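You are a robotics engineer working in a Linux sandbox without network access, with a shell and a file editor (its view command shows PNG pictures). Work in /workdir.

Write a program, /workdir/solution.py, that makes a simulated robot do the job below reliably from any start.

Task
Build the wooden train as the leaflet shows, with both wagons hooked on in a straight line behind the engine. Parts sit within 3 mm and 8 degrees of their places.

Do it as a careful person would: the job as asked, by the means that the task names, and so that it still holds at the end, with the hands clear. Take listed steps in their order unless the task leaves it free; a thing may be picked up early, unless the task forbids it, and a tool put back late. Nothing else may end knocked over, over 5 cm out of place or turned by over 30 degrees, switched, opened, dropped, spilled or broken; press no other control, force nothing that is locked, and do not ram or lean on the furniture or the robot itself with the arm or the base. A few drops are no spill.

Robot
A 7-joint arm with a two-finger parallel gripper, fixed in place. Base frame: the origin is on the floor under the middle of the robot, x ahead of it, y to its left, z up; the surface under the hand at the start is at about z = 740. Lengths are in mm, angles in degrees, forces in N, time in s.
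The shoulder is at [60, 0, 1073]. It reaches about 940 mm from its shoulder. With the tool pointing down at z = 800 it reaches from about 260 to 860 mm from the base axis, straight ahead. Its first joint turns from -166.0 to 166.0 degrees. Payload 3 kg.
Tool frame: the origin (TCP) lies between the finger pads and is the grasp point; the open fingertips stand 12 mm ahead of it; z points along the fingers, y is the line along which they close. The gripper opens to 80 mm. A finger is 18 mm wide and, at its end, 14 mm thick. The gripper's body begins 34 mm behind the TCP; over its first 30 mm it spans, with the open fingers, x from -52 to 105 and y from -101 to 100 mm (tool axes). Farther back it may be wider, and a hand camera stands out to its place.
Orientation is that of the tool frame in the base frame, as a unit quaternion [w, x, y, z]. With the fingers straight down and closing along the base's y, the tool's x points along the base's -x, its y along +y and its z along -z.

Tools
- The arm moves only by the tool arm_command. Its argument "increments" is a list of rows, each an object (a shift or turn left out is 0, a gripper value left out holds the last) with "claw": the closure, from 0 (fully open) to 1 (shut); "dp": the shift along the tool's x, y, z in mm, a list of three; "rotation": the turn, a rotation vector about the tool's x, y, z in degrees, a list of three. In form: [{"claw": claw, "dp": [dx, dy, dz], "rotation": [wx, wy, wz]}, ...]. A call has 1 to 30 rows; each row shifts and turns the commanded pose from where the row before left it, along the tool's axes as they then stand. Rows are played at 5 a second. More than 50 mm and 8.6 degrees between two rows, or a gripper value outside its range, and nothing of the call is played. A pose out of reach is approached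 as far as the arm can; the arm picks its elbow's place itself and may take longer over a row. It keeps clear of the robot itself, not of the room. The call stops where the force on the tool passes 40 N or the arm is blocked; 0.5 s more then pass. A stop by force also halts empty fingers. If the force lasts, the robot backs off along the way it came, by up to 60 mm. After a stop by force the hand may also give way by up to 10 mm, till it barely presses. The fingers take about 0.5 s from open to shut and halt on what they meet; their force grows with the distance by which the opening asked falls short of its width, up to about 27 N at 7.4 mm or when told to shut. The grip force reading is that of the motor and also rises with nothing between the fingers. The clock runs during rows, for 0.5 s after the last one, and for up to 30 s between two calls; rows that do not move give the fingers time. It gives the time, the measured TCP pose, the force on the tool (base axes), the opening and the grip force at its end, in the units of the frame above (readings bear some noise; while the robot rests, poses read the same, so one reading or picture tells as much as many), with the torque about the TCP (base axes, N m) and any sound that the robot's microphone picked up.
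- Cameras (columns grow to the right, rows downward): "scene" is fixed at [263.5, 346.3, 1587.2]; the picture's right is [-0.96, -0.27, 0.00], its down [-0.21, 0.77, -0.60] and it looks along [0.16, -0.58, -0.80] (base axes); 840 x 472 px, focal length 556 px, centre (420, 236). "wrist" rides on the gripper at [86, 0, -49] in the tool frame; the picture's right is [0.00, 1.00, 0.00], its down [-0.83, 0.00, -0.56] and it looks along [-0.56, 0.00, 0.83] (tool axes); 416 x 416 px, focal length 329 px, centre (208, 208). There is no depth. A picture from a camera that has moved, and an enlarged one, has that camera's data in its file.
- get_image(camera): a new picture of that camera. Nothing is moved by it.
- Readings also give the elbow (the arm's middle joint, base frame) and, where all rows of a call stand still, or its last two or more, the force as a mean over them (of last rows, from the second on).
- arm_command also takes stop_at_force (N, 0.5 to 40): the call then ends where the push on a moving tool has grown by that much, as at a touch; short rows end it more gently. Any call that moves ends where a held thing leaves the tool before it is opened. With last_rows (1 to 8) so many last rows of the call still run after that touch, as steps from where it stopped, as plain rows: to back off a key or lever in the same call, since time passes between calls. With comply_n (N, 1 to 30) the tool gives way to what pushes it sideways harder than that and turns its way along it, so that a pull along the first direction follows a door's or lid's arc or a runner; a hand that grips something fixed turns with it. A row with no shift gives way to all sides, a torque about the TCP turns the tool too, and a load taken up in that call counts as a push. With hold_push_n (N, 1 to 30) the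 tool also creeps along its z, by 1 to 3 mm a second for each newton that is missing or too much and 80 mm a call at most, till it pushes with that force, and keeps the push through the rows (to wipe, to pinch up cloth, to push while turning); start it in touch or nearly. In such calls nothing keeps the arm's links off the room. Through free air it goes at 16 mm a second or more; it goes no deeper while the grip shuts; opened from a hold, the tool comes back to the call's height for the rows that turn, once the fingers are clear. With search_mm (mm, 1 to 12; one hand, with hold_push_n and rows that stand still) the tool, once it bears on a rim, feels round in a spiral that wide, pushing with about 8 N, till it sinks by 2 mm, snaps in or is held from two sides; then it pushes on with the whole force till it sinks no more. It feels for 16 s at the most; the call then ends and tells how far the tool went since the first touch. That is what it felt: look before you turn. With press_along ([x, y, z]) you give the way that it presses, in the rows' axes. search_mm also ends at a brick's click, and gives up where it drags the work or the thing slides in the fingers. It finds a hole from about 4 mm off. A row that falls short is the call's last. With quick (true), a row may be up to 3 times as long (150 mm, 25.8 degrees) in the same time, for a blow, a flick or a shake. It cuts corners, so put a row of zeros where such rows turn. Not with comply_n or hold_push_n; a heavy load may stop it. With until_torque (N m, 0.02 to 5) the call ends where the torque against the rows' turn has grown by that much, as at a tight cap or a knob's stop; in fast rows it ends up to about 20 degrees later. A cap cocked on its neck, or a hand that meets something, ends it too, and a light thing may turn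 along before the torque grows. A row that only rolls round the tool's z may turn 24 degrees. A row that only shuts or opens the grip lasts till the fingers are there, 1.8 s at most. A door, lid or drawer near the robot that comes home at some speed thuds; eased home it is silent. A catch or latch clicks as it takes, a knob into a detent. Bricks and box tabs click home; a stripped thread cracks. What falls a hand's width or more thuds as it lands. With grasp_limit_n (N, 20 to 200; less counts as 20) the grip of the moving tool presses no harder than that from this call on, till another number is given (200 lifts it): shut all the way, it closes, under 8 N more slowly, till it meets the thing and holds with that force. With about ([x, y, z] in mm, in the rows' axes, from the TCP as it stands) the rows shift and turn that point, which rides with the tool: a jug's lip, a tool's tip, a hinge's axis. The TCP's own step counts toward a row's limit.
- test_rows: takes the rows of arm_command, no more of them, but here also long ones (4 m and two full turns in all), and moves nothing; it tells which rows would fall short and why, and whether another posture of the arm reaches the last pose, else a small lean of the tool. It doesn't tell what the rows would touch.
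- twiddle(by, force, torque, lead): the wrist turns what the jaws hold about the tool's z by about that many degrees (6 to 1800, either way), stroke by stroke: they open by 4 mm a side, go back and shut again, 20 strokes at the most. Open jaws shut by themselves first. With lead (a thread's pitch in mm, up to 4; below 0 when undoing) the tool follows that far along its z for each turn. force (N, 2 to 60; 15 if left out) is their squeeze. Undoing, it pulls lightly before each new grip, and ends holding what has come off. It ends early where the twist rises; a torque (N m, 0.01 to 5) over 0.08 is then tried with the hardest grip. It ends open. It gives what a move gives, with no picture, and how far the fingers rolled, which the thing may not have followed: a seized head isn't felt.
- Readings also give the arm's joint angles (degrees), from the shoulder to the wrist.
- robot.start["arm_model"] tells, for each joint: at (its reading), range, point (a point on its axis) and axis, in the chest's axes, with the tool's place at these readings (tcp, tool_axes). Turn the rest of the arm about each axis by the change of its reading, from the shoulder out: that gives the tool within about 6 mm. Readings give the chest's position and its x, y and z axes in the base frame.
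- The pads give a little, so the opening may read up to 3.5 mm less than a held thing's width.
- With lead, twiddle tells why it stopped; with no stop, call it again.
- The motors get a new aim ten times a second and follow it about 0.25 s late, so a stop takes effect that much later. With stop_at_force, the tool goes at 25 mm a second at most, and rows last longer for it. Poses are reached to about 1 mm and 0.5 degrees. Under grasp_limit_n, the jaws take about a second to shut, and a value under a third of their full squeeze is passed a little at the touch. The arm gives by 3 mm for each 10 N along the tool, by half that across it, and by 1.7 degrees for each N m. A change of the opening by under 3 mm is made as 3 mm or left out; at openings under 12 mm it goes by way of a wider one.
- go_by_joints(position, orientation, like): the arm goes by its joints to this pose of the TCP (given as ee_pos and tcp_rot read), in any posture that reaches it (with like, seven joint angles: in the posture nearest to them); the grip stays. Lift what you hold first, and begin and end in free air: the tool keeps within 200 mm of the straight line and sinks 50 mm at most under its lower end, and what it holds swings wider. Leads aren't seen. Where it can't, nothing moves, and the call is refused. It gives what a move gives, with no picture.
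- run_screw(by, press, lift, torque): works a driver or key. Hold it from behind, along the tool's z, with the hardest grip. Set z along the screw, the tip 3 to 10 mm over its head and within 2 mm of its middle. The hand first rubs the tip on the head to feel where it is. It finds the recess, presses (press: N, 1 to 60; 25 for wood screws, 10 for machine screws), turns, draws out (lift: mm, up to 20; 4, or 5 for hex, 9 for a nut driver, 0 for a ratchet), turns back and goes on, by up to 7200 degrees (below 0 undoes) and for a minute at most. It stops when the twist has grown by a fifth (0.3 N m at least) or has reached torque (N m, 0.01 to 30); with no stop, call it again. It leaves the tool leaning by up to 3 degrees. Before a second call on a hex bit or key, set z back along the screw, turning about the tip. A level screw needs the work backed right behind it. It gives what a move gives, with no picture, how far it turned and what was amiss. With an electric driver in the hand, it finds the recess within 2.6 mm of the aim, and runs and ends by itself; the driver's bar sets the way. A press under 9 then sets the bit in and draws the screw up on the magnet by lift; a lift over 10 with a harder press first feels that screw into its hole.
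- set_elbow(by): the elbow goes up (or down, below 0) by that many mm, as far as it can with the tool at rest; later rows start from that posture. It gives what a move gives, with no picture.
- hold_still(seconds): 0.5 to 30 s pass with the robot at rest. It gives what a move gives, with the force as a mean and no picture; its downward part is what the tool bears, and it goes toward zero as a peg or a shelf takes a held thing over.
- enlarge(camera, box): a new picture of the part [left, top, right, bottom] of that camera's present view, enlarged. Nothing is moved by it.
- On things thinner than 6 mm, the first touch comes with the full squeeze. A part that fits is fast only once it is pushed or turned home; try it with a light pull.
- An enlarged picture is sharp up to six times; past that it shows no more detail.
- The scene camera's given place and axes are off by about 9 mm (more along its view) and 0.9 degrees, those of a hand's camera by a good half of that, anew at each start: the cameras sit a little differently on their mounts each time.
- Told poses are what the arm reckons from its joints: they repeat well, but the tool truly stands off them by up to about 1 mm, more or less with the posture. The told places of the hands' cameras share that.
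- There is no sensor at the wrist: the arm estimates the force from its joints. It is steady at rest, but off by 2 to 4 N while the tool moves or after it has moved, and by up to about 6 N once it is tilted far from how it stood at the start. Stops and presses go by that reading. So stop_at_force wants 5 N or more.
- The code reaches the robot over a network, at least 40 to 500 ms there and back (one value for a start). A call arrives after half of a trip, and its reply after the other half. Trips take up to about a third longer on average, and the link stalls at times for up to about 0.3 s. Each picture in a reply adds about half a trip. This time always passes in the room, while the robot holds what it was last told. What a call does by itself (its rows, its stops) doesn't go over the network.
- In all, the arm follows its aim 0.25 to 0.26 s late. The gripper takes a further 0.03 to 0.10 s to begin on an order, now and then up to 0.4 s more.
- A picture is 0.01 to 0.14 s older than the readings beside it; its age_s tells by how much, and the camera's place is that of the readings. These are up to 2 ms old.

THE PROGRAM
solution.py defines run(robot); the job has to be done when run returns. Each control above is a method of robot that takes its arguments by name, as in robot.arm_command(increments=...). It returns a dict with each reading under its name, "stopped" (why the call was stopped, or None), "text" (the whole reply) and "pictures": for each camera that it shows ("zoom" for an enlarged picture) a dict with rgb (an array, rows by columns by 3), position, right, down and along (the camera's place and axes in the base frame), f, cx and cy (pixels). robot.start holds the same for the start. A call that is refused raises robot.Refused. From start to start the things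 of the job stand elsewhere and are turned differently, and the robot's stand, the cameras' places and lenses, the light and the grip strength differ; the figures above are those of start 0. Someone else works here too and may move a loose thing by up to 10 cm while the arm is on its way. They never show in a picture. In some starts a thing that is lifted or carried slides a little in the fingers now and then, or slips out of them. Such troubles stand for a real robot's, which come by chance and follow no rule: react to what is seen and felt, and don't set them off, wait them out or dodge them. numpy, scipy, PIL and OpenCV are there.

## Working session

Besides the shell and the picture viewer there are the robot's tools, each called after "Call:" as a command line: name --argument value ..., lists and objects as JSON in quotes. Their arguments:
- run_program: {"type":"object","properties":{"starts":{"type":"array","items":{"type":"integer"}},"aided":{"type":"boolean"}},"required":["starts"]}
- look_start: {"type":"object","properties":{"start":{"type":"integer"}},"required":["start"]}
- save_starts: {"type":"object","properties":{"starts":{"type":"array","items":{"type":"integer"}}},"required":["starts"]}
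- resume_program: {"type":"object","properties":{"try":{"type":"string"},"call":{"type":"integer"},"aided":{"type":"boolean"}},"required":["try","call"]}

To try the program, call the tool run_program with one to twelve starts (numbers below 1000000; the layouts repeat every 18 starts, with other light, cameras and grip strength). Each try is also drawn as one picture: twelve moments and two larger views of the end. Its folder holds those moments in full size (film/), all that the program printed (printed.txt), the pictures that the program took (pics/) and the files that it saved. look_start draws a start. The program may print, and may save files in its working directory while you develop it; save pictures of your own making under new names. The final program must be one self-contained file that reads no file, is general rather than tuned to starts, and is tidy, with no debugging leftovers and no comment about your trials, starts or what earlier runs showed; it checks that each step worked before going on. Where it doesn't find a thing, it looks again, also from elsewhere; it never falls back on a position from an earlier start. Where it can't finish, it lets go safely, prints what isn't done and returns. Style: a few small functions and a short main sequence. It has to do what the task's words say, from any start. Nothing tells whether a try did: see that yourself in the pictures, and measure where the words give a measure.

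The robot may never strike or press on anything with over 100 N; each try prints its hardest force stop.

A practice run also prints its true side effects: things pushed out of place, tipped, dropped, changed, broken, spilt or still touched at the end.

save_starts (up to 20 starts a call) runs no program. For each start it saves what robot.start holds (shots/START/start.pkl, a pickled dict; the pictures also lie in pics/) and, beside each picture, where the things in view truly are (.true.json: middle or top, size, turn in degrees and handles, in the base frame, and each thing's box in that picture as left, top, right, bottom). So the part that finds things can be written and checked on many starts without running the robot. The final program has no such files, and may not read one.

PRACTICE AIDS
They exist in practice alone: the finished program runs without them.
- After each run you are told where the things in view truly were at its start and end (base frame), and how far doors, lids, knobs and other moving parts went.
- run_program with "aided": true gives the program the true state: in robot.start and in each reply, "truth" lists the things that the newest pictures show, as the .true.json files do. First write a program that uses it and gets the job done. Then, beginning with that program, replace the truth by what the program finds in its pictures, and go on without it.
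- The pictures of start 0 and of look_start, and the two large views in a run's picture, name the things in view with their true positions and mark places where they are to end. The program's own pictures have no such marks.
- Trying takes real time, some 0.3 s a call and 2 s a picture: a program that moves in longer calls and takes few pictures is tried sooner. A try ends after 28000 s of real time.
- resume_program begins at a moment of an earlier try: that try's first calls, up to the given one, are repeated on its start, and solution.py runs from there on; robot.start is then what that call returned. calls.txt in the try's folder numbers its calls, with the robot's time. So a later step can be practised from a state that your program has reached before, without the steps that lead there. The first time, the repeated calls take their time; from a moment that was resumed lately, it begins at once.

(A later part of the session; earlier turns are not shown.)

View /workdir/dev/lay0.png

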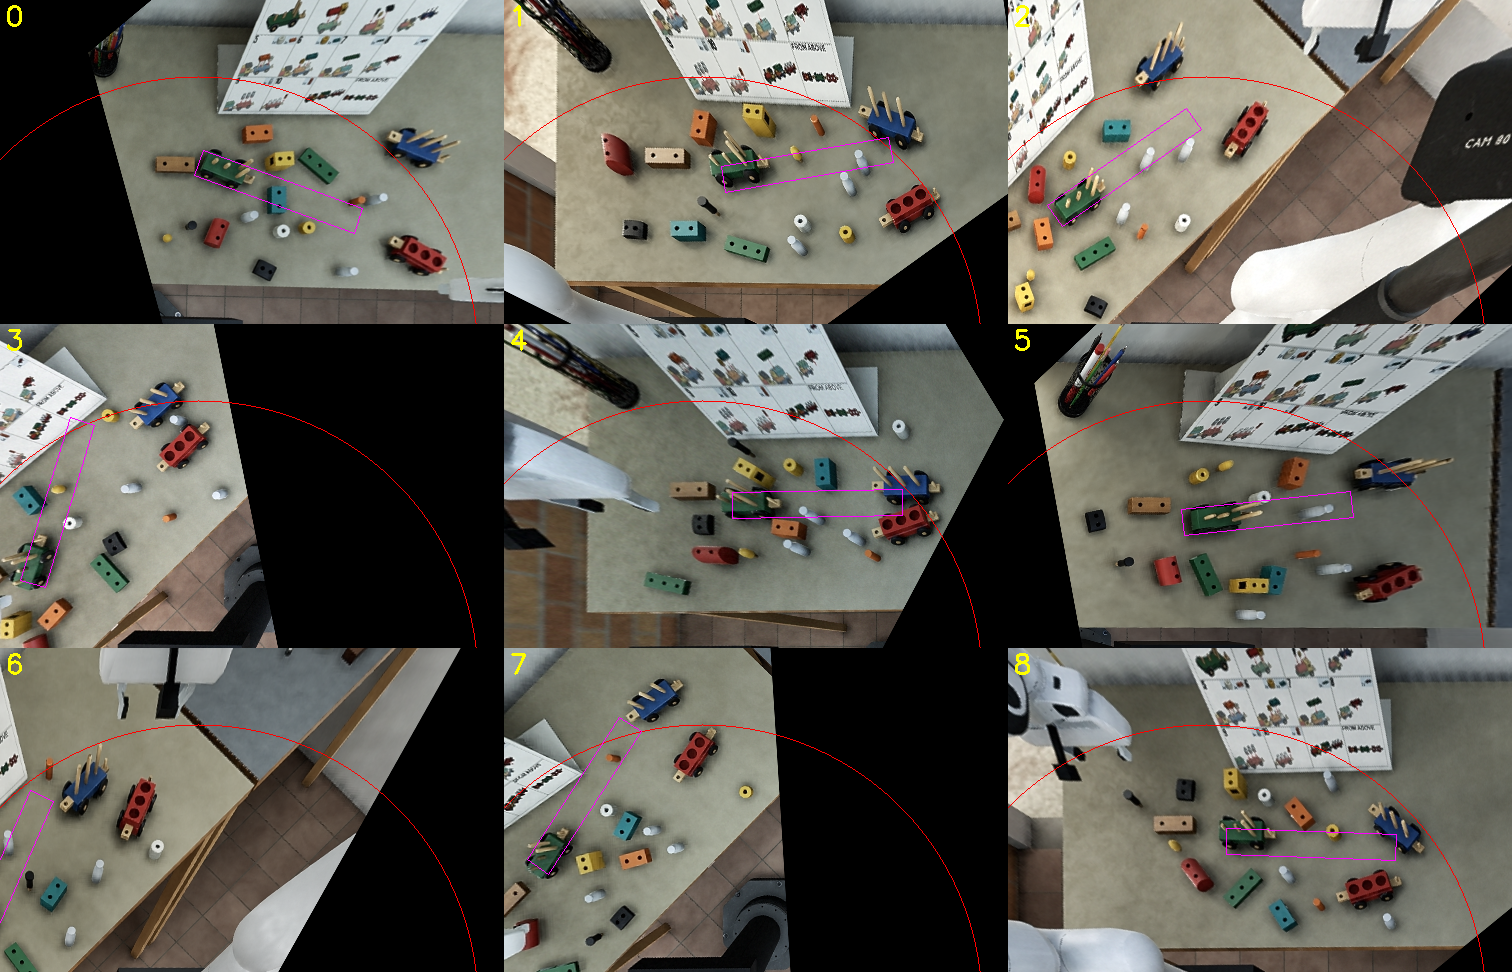

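View /workdir/dev/lay1.png

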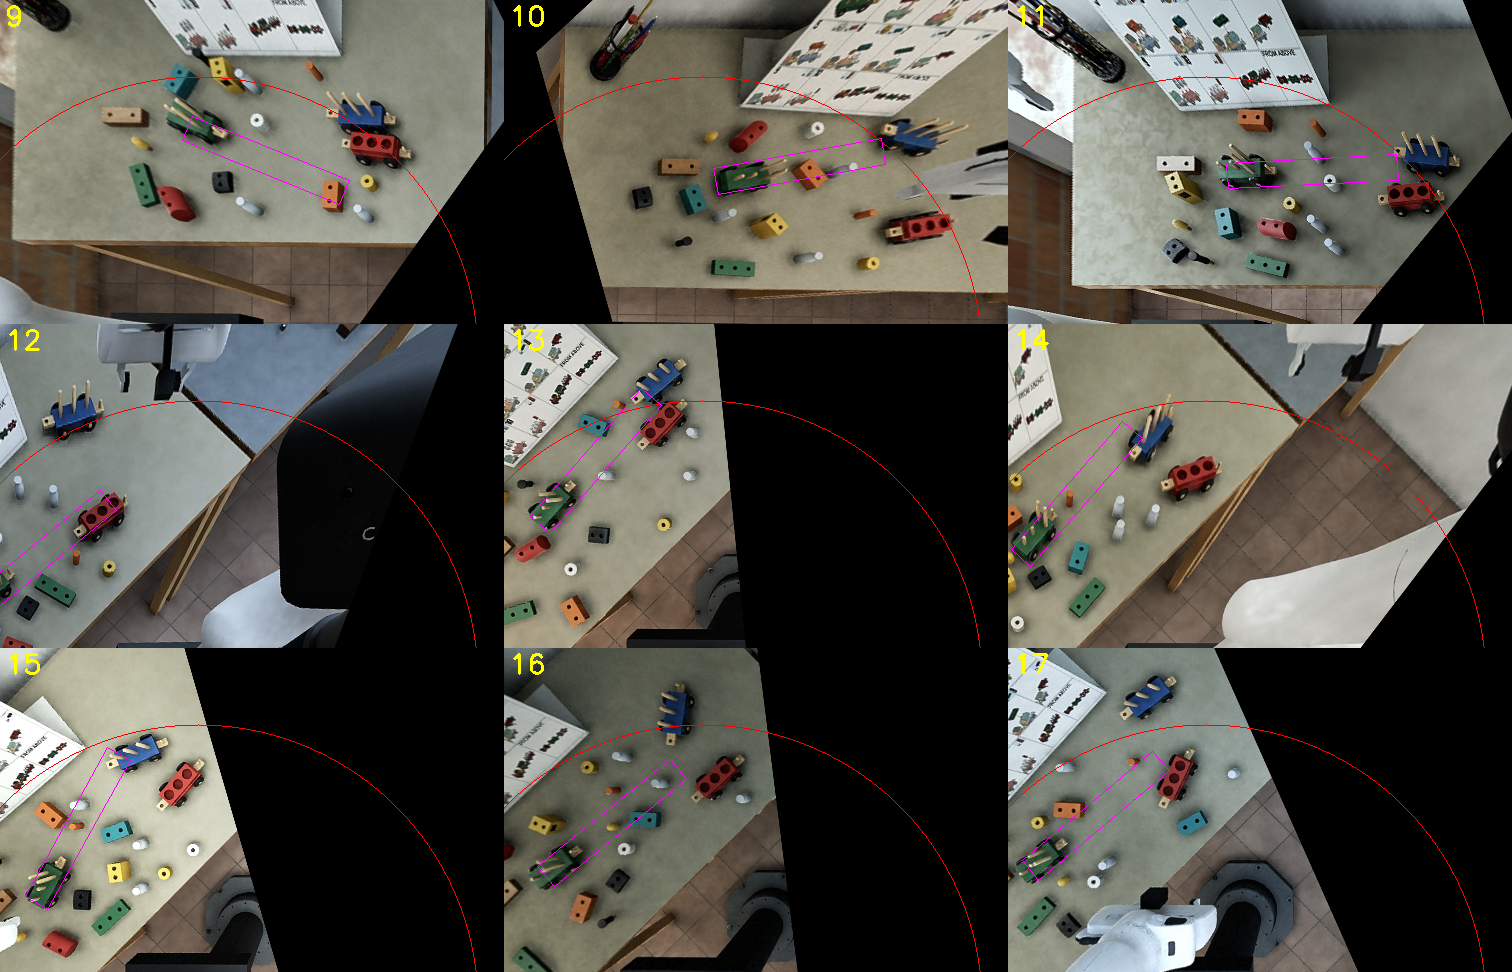

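```bash
cd /workdir
cat > solution.py <<'EOF'
import numpy as np, pickle, time
from scipy.spatial.transform import Rotation as Rot
def pose(r):
    q=r['tcp_rot']; return np.array(r['ee_pos'],float), Rot.from_quat([q[1],q[2],q[3],q[0]])
def down(yaw,tilt=0): return Rot.from_euler('z',yaw,degrees=True)*Rot.from_euler('y',180+tilt,degrees=True)
class A:
    def __init__(s,robot): s.robot=robot; s.r=robot.start; s.p,s.R=pose(s.r); s.yaw=0; s.tilt=0; s.log=[]
    def go(s,p,yaw,tilt=0,claw=None):
        p=np.array(p,float)
        n=int(max(1,np.ceil(np.linalg.norm(p-s.p)/45),np.ceil(np.hypot(yaw-s.yaw,tilt-s.tilt)/8.3)))
        rows=[]; Rc=s.R
        for i in range(1,n+1):
            Rn=down(s.yaw+(yaw-s.yaw)*i/n,s.tilt+(tilt-s.tilt)*i/n)
            row={'dp':Rc.inv().apply((p-s.p)/n).tolist(),'rotation':(Rc.inv()*Rn).as_rotvec(degrees=True).tolist()}
            if claw is not None: row['claw']=claw
            rows.append(row); Rc=Rn
        rows.append({})
        for k in range(0,len(rows),30): s.r=s.robot.arm_command(increments=rows[k:k+30])
        s.p,s.R,s.yaw,s.tilt=p,Rc,yaw,tilt
        pm,Rm=pose(s.r)
        if np.linalg.norm(pm-p)>1.5: print('err',p,yaw,tilt,pm-p,s.r['joint angles']); s.p,s.R=pm,Rm
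    def snap(s,tag,box=None):
        r=s.robot.get_image(camera='wrist') if box is None else s.robot.enlarge(camera='wrist',box=box)
        p=list(r['pictures'].values())[0]
        s.log.append(dict(tag=tag,pic=p,r={k:v for k,v in s.r.items() if k!='pictures'})); return p
def proj(c,P):
    d=np.array(P)-c['position']; z=d@c['along']; return c['cx']+c['f']*(d@c['right'])/z, c['cy']+c['f']*(d@c['down'])/z, z
def run(robot):
    a=A(robot); T=robot.start['truth']
    azs=[np.degrees(np.arctan2(t['centre'][1],t['centre'][0]-60)) for t in T]
    az=np.linspace(min(azs)+5,max(azs)-5,4)
    for r,tilt,zs in [(400,30,az[::-1]),(610,18,az)]:
        for z in zs:
            a.go([60+r*np.cos(np.radians(z)),r*np.sin(np.radians(z)),1060],z,tilt); a.snap('survey')
    done=set()
    for t in T:
        x,y,_=t['centre']; az=np.degrees(np.arctan2(y,x-60))
        if t['name'] in done or np.hypot(x-60,y)>775: continue
        done.add(t['name'])
        a.go(a.p+[0,0,1000-a.p[2]],a.yaw,0)
        a.go([x,y,1000],az)
        big=t['size'][0]>120
        for dy,tilt,back in ([(-70,0,0),(0,0,0),(70,0,0),(140,0,0),(70,-20,60),(0,25,0)] if big else [(-60,0,0),(60,-20,60)]):
            yaw=az+dy; d=np.array([np.cos(np.radians(yaw)),np.sin(np.radians(yaw)),0])
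            a.go(np.array([x,y,905 if big else 890])-d*back,yaw,tilt)
            p=a.snap(t['name']); u,v,z=proj(p,t['centre']); h=int(p['f']*(np.linalg.norm(t['size'])/2+3)/z)
            if not big: a.snap(t['name'],[int(max(0,u-h)),int(max(0,v-h)),int(min(416,u+h)),int(min(416,v+h))])
            else:
                for su in (-1,1):
                    c=np.array(t['centre'])+su*42*np.array([np.cos(np.radians(t['yaw'])),np.sin(np.radians(t['yaw'])),0])
                    u,v,z=proj(p,c); h=int(p['f']*55/z)
                    a.snap(t['name'],[int(max(0,u-h)),int(max(0,v-h)),int(min(416,u+h)),int(min(416,v+h))])
    pickle.dump(dict(log=a.log,truth=T,start=robot.start),open('data.pkl','wb'))
EOF
cp solution.py dev/collect.py
```

```text
(no output)
```

Call:
run_program --starts '[8]' --aided true

```text
start 8: the program crashed; ended at 159 s after 133 calls; force stops 0; side effects: none; picture: runs/004_start8/film.png
truly, at the start (base frame, mm): toy engine middle [510.0, -129.0, 787.0], turned -92.0 degrees; red boiler block middle [398.0, 8.0, 760.0], turned -143.0 degrees; black chimney middle [598.0, 173.0, 762.0], turned -175.0 degrees; yellow steam dome middle [477.0, 67.0, 757.0], turned 82.0 degrees; yellow cab block middle [639.0, -99.0, 762.0], turned 92.0 degrees; black cab roof middle [638.0, 47.0, 748.0], turned 84.0 degrees; goods wagon middle [515.0, -529.0, 788.0], turned -129.0 degrees; orange long block middle [564.0, -265.0, 751.0], turned -141.0 degrees; white round block middle [610.0, -175.0, 751.0], turned 113.0 degrees; teal long block middle [291.0, -218.0, 751.0], turned 32.0 degrees; yellow round block middle [513.0, -357.0, 751.0], turned 35.0 degrees; green plank middle [368.0, -107.0, 746.0], turned 135.0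 degrees; milk wagon middle [356.0, -455.0, 767.0], turned -73.0 degrees; toy milk churn middle [394.0, -236.0, 763.0], turned -85.0 degrees; toy milk churn middle [268.0, -507.0, 763.0], turned 61.0 degrees; toy milk churn middle [643.0, -354.0, 763.0], turned 2.0 degrees
truly, at the end (base frame, mm): toy engine middle [510.0, -129.0, 787.0], turned -92.0 degrees; black chimney middle [598.0, 173.0, 762.0], turned -175.0 degrees; yellow cab block middle [639.0, -99.0, 762.0], turned 92.0 degrees; black cab roof middle [638.0, 47.0, 748.0], turned 84.0 degrees; goods wagon middle [515.0, -529.0, 788.0], turned -129.0 degrees; orange long block middle [564.0, -265.0, 751.0], turned -141.0 degrees; white round block middle [610.0, -175.0, 751.0], turned 113.0 degrees; teal long block middle [291.0, -218.0, 751.0], turned 32.0 degrees; yellow round block middle [513.0, -357.0, 751.0], turned 35.0 degrees; green plank middle [368.0, -107.0, 746.0], turned 135.0 degrees; milk wagon middle [356.0, -455.0, 767.0], turned -73.0 degrees; toy milk churn middle [394.0, -236.0, 763.0], turned -85.0 degrees; toy milk churn middle [268.0, -507.0, 763.0], turned 61.0 degrees; toy milk churn middle [643.0, -354.0, 763.0], turned 2.0 degrees; orange tail lamp middle [317.0, -318.0, 757.0], turned -134.0 degrees; milk wagon front wheel middle [345.0, -420.0, 757.0], turned to -0.0 degrees (shut 0.0, open 360.0)
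truly, parts that move: milk wagon front wheel turns from 0 (shut) to 360 (open) degrees: -0 at the start, -0 to -0 on the way, -0 at the end
err [598. 173. 890.] -42.17421670135634 0 [-0.7 -0.1 -1.6] [-25.0, 24.7, 43.2, 123.1, -25.8, 41.5, 77.5]
err [ 639.  -99. 1000.] -9.702857232852375 0 [ 0.1 -0.7 -1.4] [-67.3, 22.0, 61.9, 114.5, -22.8, 56.9, 15.6]
err [ 515. -529. 1000.] -49.300733497326505 0 [1.5 0.2 2.3] [-87.2, 41.4, 51.3, 84.7, -33.3, 69.9, 17.8]
err [ 564. -265.  890.] -87.73510866243791 0 [-0.6 -0.6 -1.3] [-71.6, 26.1, 44.6, 121.8, -27.6, 42.7, 78.7]
err [ 291. -218. 1000.] -43.34156546471582 0 [-0.7  0.1 -1.4] [-163.8, 67.0, 121.4, 160.3, -53.5, 77.8, 42.7]
err [ 291. -218.  890.] -103.34156546471581 0 [-0.1 -0.2 12.1] [-162.8, 50.9, 106.5, 165.0, -63.2, 56.7, 95.8]
err [ 233.51815742 -235.19993528  890.        ] 16.65843453528418 -20 [57.48184258 16.89993528 12.3       ] [-162.8, 51.0, 106.5, 165.0, -63.2, 56.8, 95.7]
Traceback (most recent call last):
  File "solution.py", line 40, in run
    a.go(a.p+[0,0,1000-a.p[2]],a.yaw,0)
    ~~~~^^^^^^^^^^^^^^^^^^^^^^^^^^^^^^^
  File "solution.py", line 18, in go
    for k in range(0,len(rows),30): s.r=s.robot.arm_command(increments=rows[k:k+30])
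                                        ~~~~~~~~~~~~~~~~~~~^^^^^^^^^^^^^^^^^^^^^^^^^
Refused: row 1 steps farther than a row can; nothing moved
```

```bash
cd /workdir; python3 - <<'EOF'
s=open('dev/collect.py').read()
s=s.replace("    def snap(s,tag","""    def jump(s,p,yaw,tilt=0):
        R=down(yaw,tilt); q=R.as_quat(); az=np.degrees(np.arctan2(p[1],p[0]-60)); r=np.hypot(p[0]-60,p[1])
        like=[az,np.interp(r,[200,500,780],[-40,10,65]),0,np.interp(r,[200,500,780],[165,130,45]),0,50,az-yaw]
        t=time.time()
        try: s.r=s.robot.go_by_joints(position=[float(v) for v in p],orientation=[q[3],q[0],q[1],q[2]],like=[float(v) for v in like])
        except s.robot.Refused as e: print('refused',p,yaw,tilt,e); return
        s.p,s.R,s.yaw,s.tilt=np.array(p,float),R,yaw,tilt
        pm,Rm=pose(s.r); print('jump',round(r),round(az),(pm-p).round(1),s.r['joint angles'],s.r['t'],round(time.time()-t,1))
    def snap(s,tag""")
s=s.replace("a.go([60+r*np","a.jump([60+r*np").replace("        a.go([x,y,1000],az)\n","        a.jump([x,y,1000],az)\n")
s=s.replace("a.go(a.p+[0,0,1000-a.p[2]],a.yaw,0)","a.go(a.p+[0,0,1000-a.p[2]],a.yaw,a.tilt)")
s=s.replace("s.p,s.R=pm,Rm","pass")
s=s.replace("    done=set()\n","""    done=set()
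    T=T+[dict(name='lamp',centre=[317,-318,757],size=[20,20,34],yaw=0)]
    r=robot.test_rows(increments=[{'dp':[0,0,100]},{'dp':[-400,0,0]},{'dp':[900,0,0]}]); print(r)
    r=robot.test_rows(increments=[{'dp':[0,0,100]}]); print(r)
""")
open('solution.py','w').write(s); open('dev/collect.py','w').write(s)
EOF
```

```text
(no output)
```

Call:
run_program --starts '[8]' --aided true

```text
start 8: the program ran to its end; ended at 243 s after 192 calls; force stops 0; side effects: none; picture: runs/005_start8/film.png
truly, at the start (base frame, mm): toy engine middle [510.0, -129.0, 787.0], turned -92.0 degrees; red boiler block middle [398.0, 8.0, 760.0], turned -143.0 degrees; black chimney middle [598.0, 173.0, 762.0], turned -175.0 degrees; yellow steam dome middle [477.0, 67.0, 757.0], turned 82.0 degrees; yellow cab block middle [639.0, -99.0, 762.0], turned 92.0 degrees; black cab roof middle [638.0, 47.0, 748.0], turned 84.0 degrees; goods wagon middle [515.0, -529.0, 788.0], turned -129.0 degrees; orange long block middle [564.0, -265.0, 751.0], turned -141.0 degrees; white round block middle [610.0, -175.0, 751.0], turned 113.0 degrees; teal long block middle [291.0, -218.0, 751.0], turned 32.0 degrees; yellow round block middle [513.0, -357.0, 751.0], turned 35.0 degrees; green plank middle [368.0, -107.0, 746.0], turned 135.0 degrees; milk wagon middle [356.0, -455.0, 767.0], turned -73.0 degrees; toy milk churn middle [394.0, -236.0, 763.0], turned -85.0 degrees; toy milk churn middle [268.0, -507.0, 763.0], turned 61.0 degrees; toy milk churn middle [643.0, -354.0, 763.0], turned 2.0 degrees
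truly, at the end (base frame, mm): toy engine middle [510.0, -129.0, 787.0], turned -92.0 degrees; black chimney middle [598.0, 173.0, 762.0], turned -175.0 degrees; yellow steam dome middle [477.0, 67.0, 757.0], turned 82.0 degrees; yellow cab block middle [639.0, -99.0, 762.0], turned 92.0 degrees; black cab roof middle [638.0, 47.0, 748.0], turned 84.0 degrees; goods wagon middle [515.0, -529.0, 788.0], turned -129.0 degrees; orange long block middle [564.0, -265.0, 751.0], turned -141.0 degrees; white round block middle [610.0, -175.0, 751.0], turned 113.0 degrees; teal long block middle [291.0, -218.0, 751.0], turned 32.0 degrees; yellow round block middle [513.0, -357.0, 751.0], turned 35.0 degrees; green plank middle [368.0, -107.0, 746.0], turned 135.0 degrees; milk wagon middle [356.0, -455.0, 767.0], turned -73.0 degrees; toy milk churn middle [394.0, -236.0, 763.0], turned -85.0 degrees; toy milk churn middle [268.0, -507.0, 763.0], turned 61.0 degrees; toy milk churn middle [643.0, -354.0, 763.0], turned 2.0 degrees; orange tail lamp middle [317.0, -318.0, 757.0], turned -134.0 degrees
 round block', 'centre': [610.0, -175.0, 751.0], 'size': [34.0, 34.0, 22.0], 'yaw': 113.0, 'tilt': 0, 'foot_top_z': [740.0, 762.0]}, {'name': 'teal long block', 'centre': [291.0, -218.0, 751.0], 'size': [72.0, 40.0, 22.0], 'yaw': 32.0, 'tilt': 0, 'foot_top_z': [740.0, 762.0]}, {'name': 'yellow round block', 'centre': [513.0, -357.0, 751.0], 'size': [34.0, 34.0, 22.0], 'yaw': 35.0, 'tilt': 0, 'foot_top_z': [740.0, 762.0]}, {'name': 'green plank', 'centre': [368.0, -107.0, 746.0], 'size': [110.0, 40.0, 12.0], 'yaw': 135.0, 'tilt': 0, 'foot_top_z': [740.0, 752.0]}, {'name': 'milk wagon', 'centre': [356.0, -455.0, 767.0], 'size': [175.0, 52.0, 30.0], 'yaw': -73.0, 'tilt': 0, 'foot_top_z':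 [752.0, 782.0]}, {'name': 'toy milk churn', 'centre': [394.0, -236.0, 763.0], 'size': [26.0, 26.0, 47.0], 'yaw': -85.0, 'tilt': 0, 'foot_top_z': [740.0, 787.0]}, {'name': 'toy milk churn', 'centre': [268.0, -507.0, 763.0], 'size': [26.0, 26.0, 47.0], 'yaw': 61.0, 'tilt': 0, 'foot_top_z': [740.0, 787.0]}, {'name': 'toy milk churn', 'centre': [643.0, -354.0, 763.0], 'size': [26.0, 26.0, 47.0], 'yaw': 2.0, 'tilt': 0, 'foot_top_z': [740.0, 787.0]}], 'pictures': {}}
jump 468 -16 [-0.1  0.   0.3] [-15.9, -8.3, -0.1, 139.5, 0.0, 48.6, 0.1] 22.2 1.5
jump 338 1 [-0.3  0.   0.1] [0.2, -32.6, 1.2, 161.4, 0.9, 51.3, -0.7] 47.5 1.6
jump 565 18 [-0.1  0.4  0.5] [1.8, 7.7, 16.5, 120.1, -2.8, 52.6, 2.2] 62.4 2.4
jump 422 9 [ 0.4 -0.3  0.1] [8.5, -16.0, 0.6, 147.4, 0.2, 48.6, -0.1] 74.4 1.8
jump 587 -10 [ 0.5  0.4 -0.2] [6.8, 11.6, -17.2, 115.1, 4.0, 54.0, -2.7] 86.2 1.6
jump 580 5 [ 0.3  0.2 -0.2] [-8.7, 10.1, 13.9, 116.9, -3.0, 53.3, 2.2] 98.2 2.1
jump 698 -49 [-0.2 -0.1  0.4] [-36.3, 31.0, -16.3, 86.3, 9.4, 64.1, -5.3] 110.1 2.2
err [ 515. -529. 1000.] -49.300733497326505 25 [-1.8  1.5 -1.1] [-46.4, 63.4, -10.4, 26.9, 8.5, 115.1, -2.1]
jump 569 -28 [ 0.1  0.1 -0.1] [-38.5, 8.2, 11.1, 119.3, -1.9, 52.6, 1.6] 136.8 2.1
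jump 577 -18 [0.6 0.2 0.4] [-5.3, 9.6, -12.7, 117.4, 2.6, 53.3, -1.7] 149.1 1.9
jump 318 -43 [-0.5  0.4  0.5] [-42.7, -37.5, -0.7, 164.7, -0.6, 52.6, 0.5] 161.1 1.7
jump 577 -38 [ 0.  -0.4 -0.1] [-28.2, 9.4, -10.4, 117.7, 2.2, 53.1, -1.4] 173.9 2.6
jump 326 -19 [ 0.1 -0.3  0.3] [-19.9, -35.2, 0.9, 163.2, 0.5, 52.2, -0.2] 185.9 1.9
jump 543 -57 [ 0.2 -0.4  0.2] [-49.6, 4.0, -7.5, 124.7, 0.9, 51.5, -0.8] 198.6 2.2
jump 409 -35 [0.3 0.4 0.4] [-34.7, -18.6, -0.5, 149.9, -0.2, 48.4, 0.4] 223.9 1.4
jump 409 -51 [ 0.1 -0.1 -0.2] [-49.9, -18.4, -1.3, 149.8, -0.2, 48.6, 0.1] 235.7 1.7
```

```bash
cd /workdir; d=$(ls -d runs/*|tail -1); head -14 $d/printed.txt | cut -c1-900; ls $d; ls
```

```text
jump 400 13 [-0.   0.5  0.1] [7.0, -5.9, 5.8, 124.6, 0.3, 91.0, -0.2] 1.7 1.0
jump 400 -12 [ 0.2 -0.1 -0.3] [-5.4, -5.6, -6.7, 124.4, -0.6, 91.2, 0.6] 3.7 1.2
jump 400 -38 [-0.1 -0.3 -0.4] [-33.1, -5.5, -4.3, 124.3, -0.3, 91.3, 0.5] 5.8 1.1
jump 400 -63 [-0.1 -0.5 -0.2] [-63.6, -5.6, 0.8, 124.3, 0.0, 91.3, -0.1] 7.8 1.2
jump 610 -63 [-0.1  0.1 -0.3] [-61.9, 23.4, -1.0, 85.5, 0.3, 89.4, -0.4] 10.1 1.3
jump 610 -38 [-0.4 -0.5 -0.1] [-37.1, 23.3, -0.7, 85.7, 0.4, 89.2, -0.1] 12.7 1.4
jump 610 -12 [-0.5 -0.1  0.5] [-11.9, 22.9, -0.5, 86.2, -0.1, 88.7, -0.3] 14.6 1.1
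jump 610 13 [ 0.  -1.2 -0.2] [13.0, 23.2, -0.3, 85.7, 0.0, 89.1, -0.1] 17.2 1.4
{'stopped': None, 'text': 'would fall short: row 2, 3 (row 2: the arm is stretched; short by 235.0 mm and 0.0 degrees; another posture of the arm reaches the last pose)', 'would fall short': 'row 2, 3 (row 2: the arm is stretched; short by 235.0 mm and 0.0 degrees; another posture of the arm reaches the last pose)', 'truth': [{'name': 'toy engine', 'centre': [510.0, -129.0, 787.0], 'size': [145.0, 52.0, 71.0], 'yaw': -92.0, 'tilt': 0, 'foot_top_z': [752.0, 823.0]}, {'name': 'red boiler block', 'centre': [398.0, 8.0, 760.0], 'size': [70.0, 44.0, 40.0], 'yaw': -143.0, 'tilt': 0, 'foot_top_z': [740.0, 780.0]}, {'name': 'black chimney', 'centre': [598.0, 173.0, 762.0], 'size': [24.0, 24.0, 45.0], 'yaw': -175.0, 'tilt': 0, 'foot_top_z': [740.0, 785.0]}, {'name': 'yellow steam dome', 'centre': [477.0, 67.0, 757.0], 'size': [22.0, 22.0, 34.0], 'yaw': 82.0, 'tilt': 0, 'foot_top_z': [740.0, 774.0
{'stopped': None, 'text': 'every row is in reach', 'every row is in reach': '', 'truth': [{'name': 'toy engine', 'centre': [510.0, -129.0, 787.0], 'size': [145.0, 52.0, 71.0], 'yaw': -92.0, 'tilt': 0, 'foot_top_z': [752.0, 823.0]}, {'name': 'red boiler block', 'centre': [398.0, 8.0, 760.0], 'size': [70.0, 44.0, 40.0], 'yaw': -143.0, 'tilt': 0, 'foot_top_z': [740.0, 780.0]}, {'name': 'black chimney', 'centre': [598.0, 173.0, 762.0], 'size': [24.0, 24.0, 45.0], 'yaw': -175.0, 'tilt': 0, 'foot_top_z': [740.0, 785.0]}, {'name': 'yellow steam dome', 'centre': [477.0, 67.0, 757.0], 'size': [22.0, 22.0, 34.0], 'yaw': 82.0, 'tilt': 0, 'foot_top_z': [740.0, 774.0]}, {'name': 'yellow cab block', 'centre': [639.0, -99.0, 762.0], 'size': [36.0, 50.0, 44.0], 'yaw': 92.0, 'tilt': 0, 'foot_top_z': [740.0, 784.0]}, {'name':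 'black cab roof', 'centre': [638.0, 47.0, 748.0], 'size': [42.0, 54.0, 15.0], 'y
jump 468 -16 [-0.1  0.   0.3] [-15.9, -8.3, -0.1, 139.5, 0.0, 48.6, 0.1] 22.2 1.5
jump 338 1 [-0.3  0.   0.1] [0.2, -32.6, 1.2, 161.4, 0.9, 51.3, -0.7] 47.5 1.6
jump 565 18 [-0.1  0.4  0.5] [1.8, 7.7, 16.5, 120.1, -2.8, 52.6, 2.2] 62.4 2.4
jump 422 9 [ 0.4 -0.3  0.1] [8.5, -16.0, 0.6, 147.4, 0.2, 48.6, -0.1] 74.4 1.8
calls.txt
data.pkl
film
film.png
pics
printed.txt
solution.py
dev
pics
runs
shots
solution.py
start0
```

```bash
cd /workdir
python3 - <<'EOF'
import pickle,cv2,numpy as np
D=pickle.load(open('runs/005_start8/data.pkl','rb'))
L=D['log']
print([(i,l['tag']) for i,l in enumerate(L) if i==0 or L[i-1]['tag']!=l['tag']])
print(L[0]['pic'].keys(), L[0]['pic']['f'], L[0]['pic']['position'],L[0]['pic']['along'])
ims=[l['pic']['rgb'][...,::-1] for l in L[:8]]
cv2.imwrite('dev/a.png',np.vstack([np.hstack(ims[:4]),np.hstack(ims[4:])]))
z=[l['pic']['rgb'][...,::-1] for i,l in enumerate(L) if l['pic']['f']>340 and l['tag'] in('red boiler block','black chimney','yellow steam dome','black cab roof','toy milk churn','lamp')]
cv2.imwrite('dev/b.png',np.vstack([np.hstack(z[k*4:k*4+4]) for k in range(3)]))
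EOF
```

```text
[(0, 'survey'), (8, 'toy engine'), (26, 'red boiler block'), (30, 'black chimney'), (34, 'yellow steam dome'), (38, 'yellow cab block'), (42, 'black cab roof'), (46, 'goods wagon'), (64, 'orange long block'), (68, 'white round block'), (72, 'teal long block'), (76, 'yellow round block'), (80, 'green plank'), (84, 'milk wagon'), (102, 'toy milk churn'), (106, 'lamp')]
dict_keys(['position', 'right', 'down', 'along', 'f', 'cx', 'cy', 'age_s', 'rgb']) 328.6 [ 401.3   78.  1145.4] [ 0.0772  0.0144 -0.9969]
```

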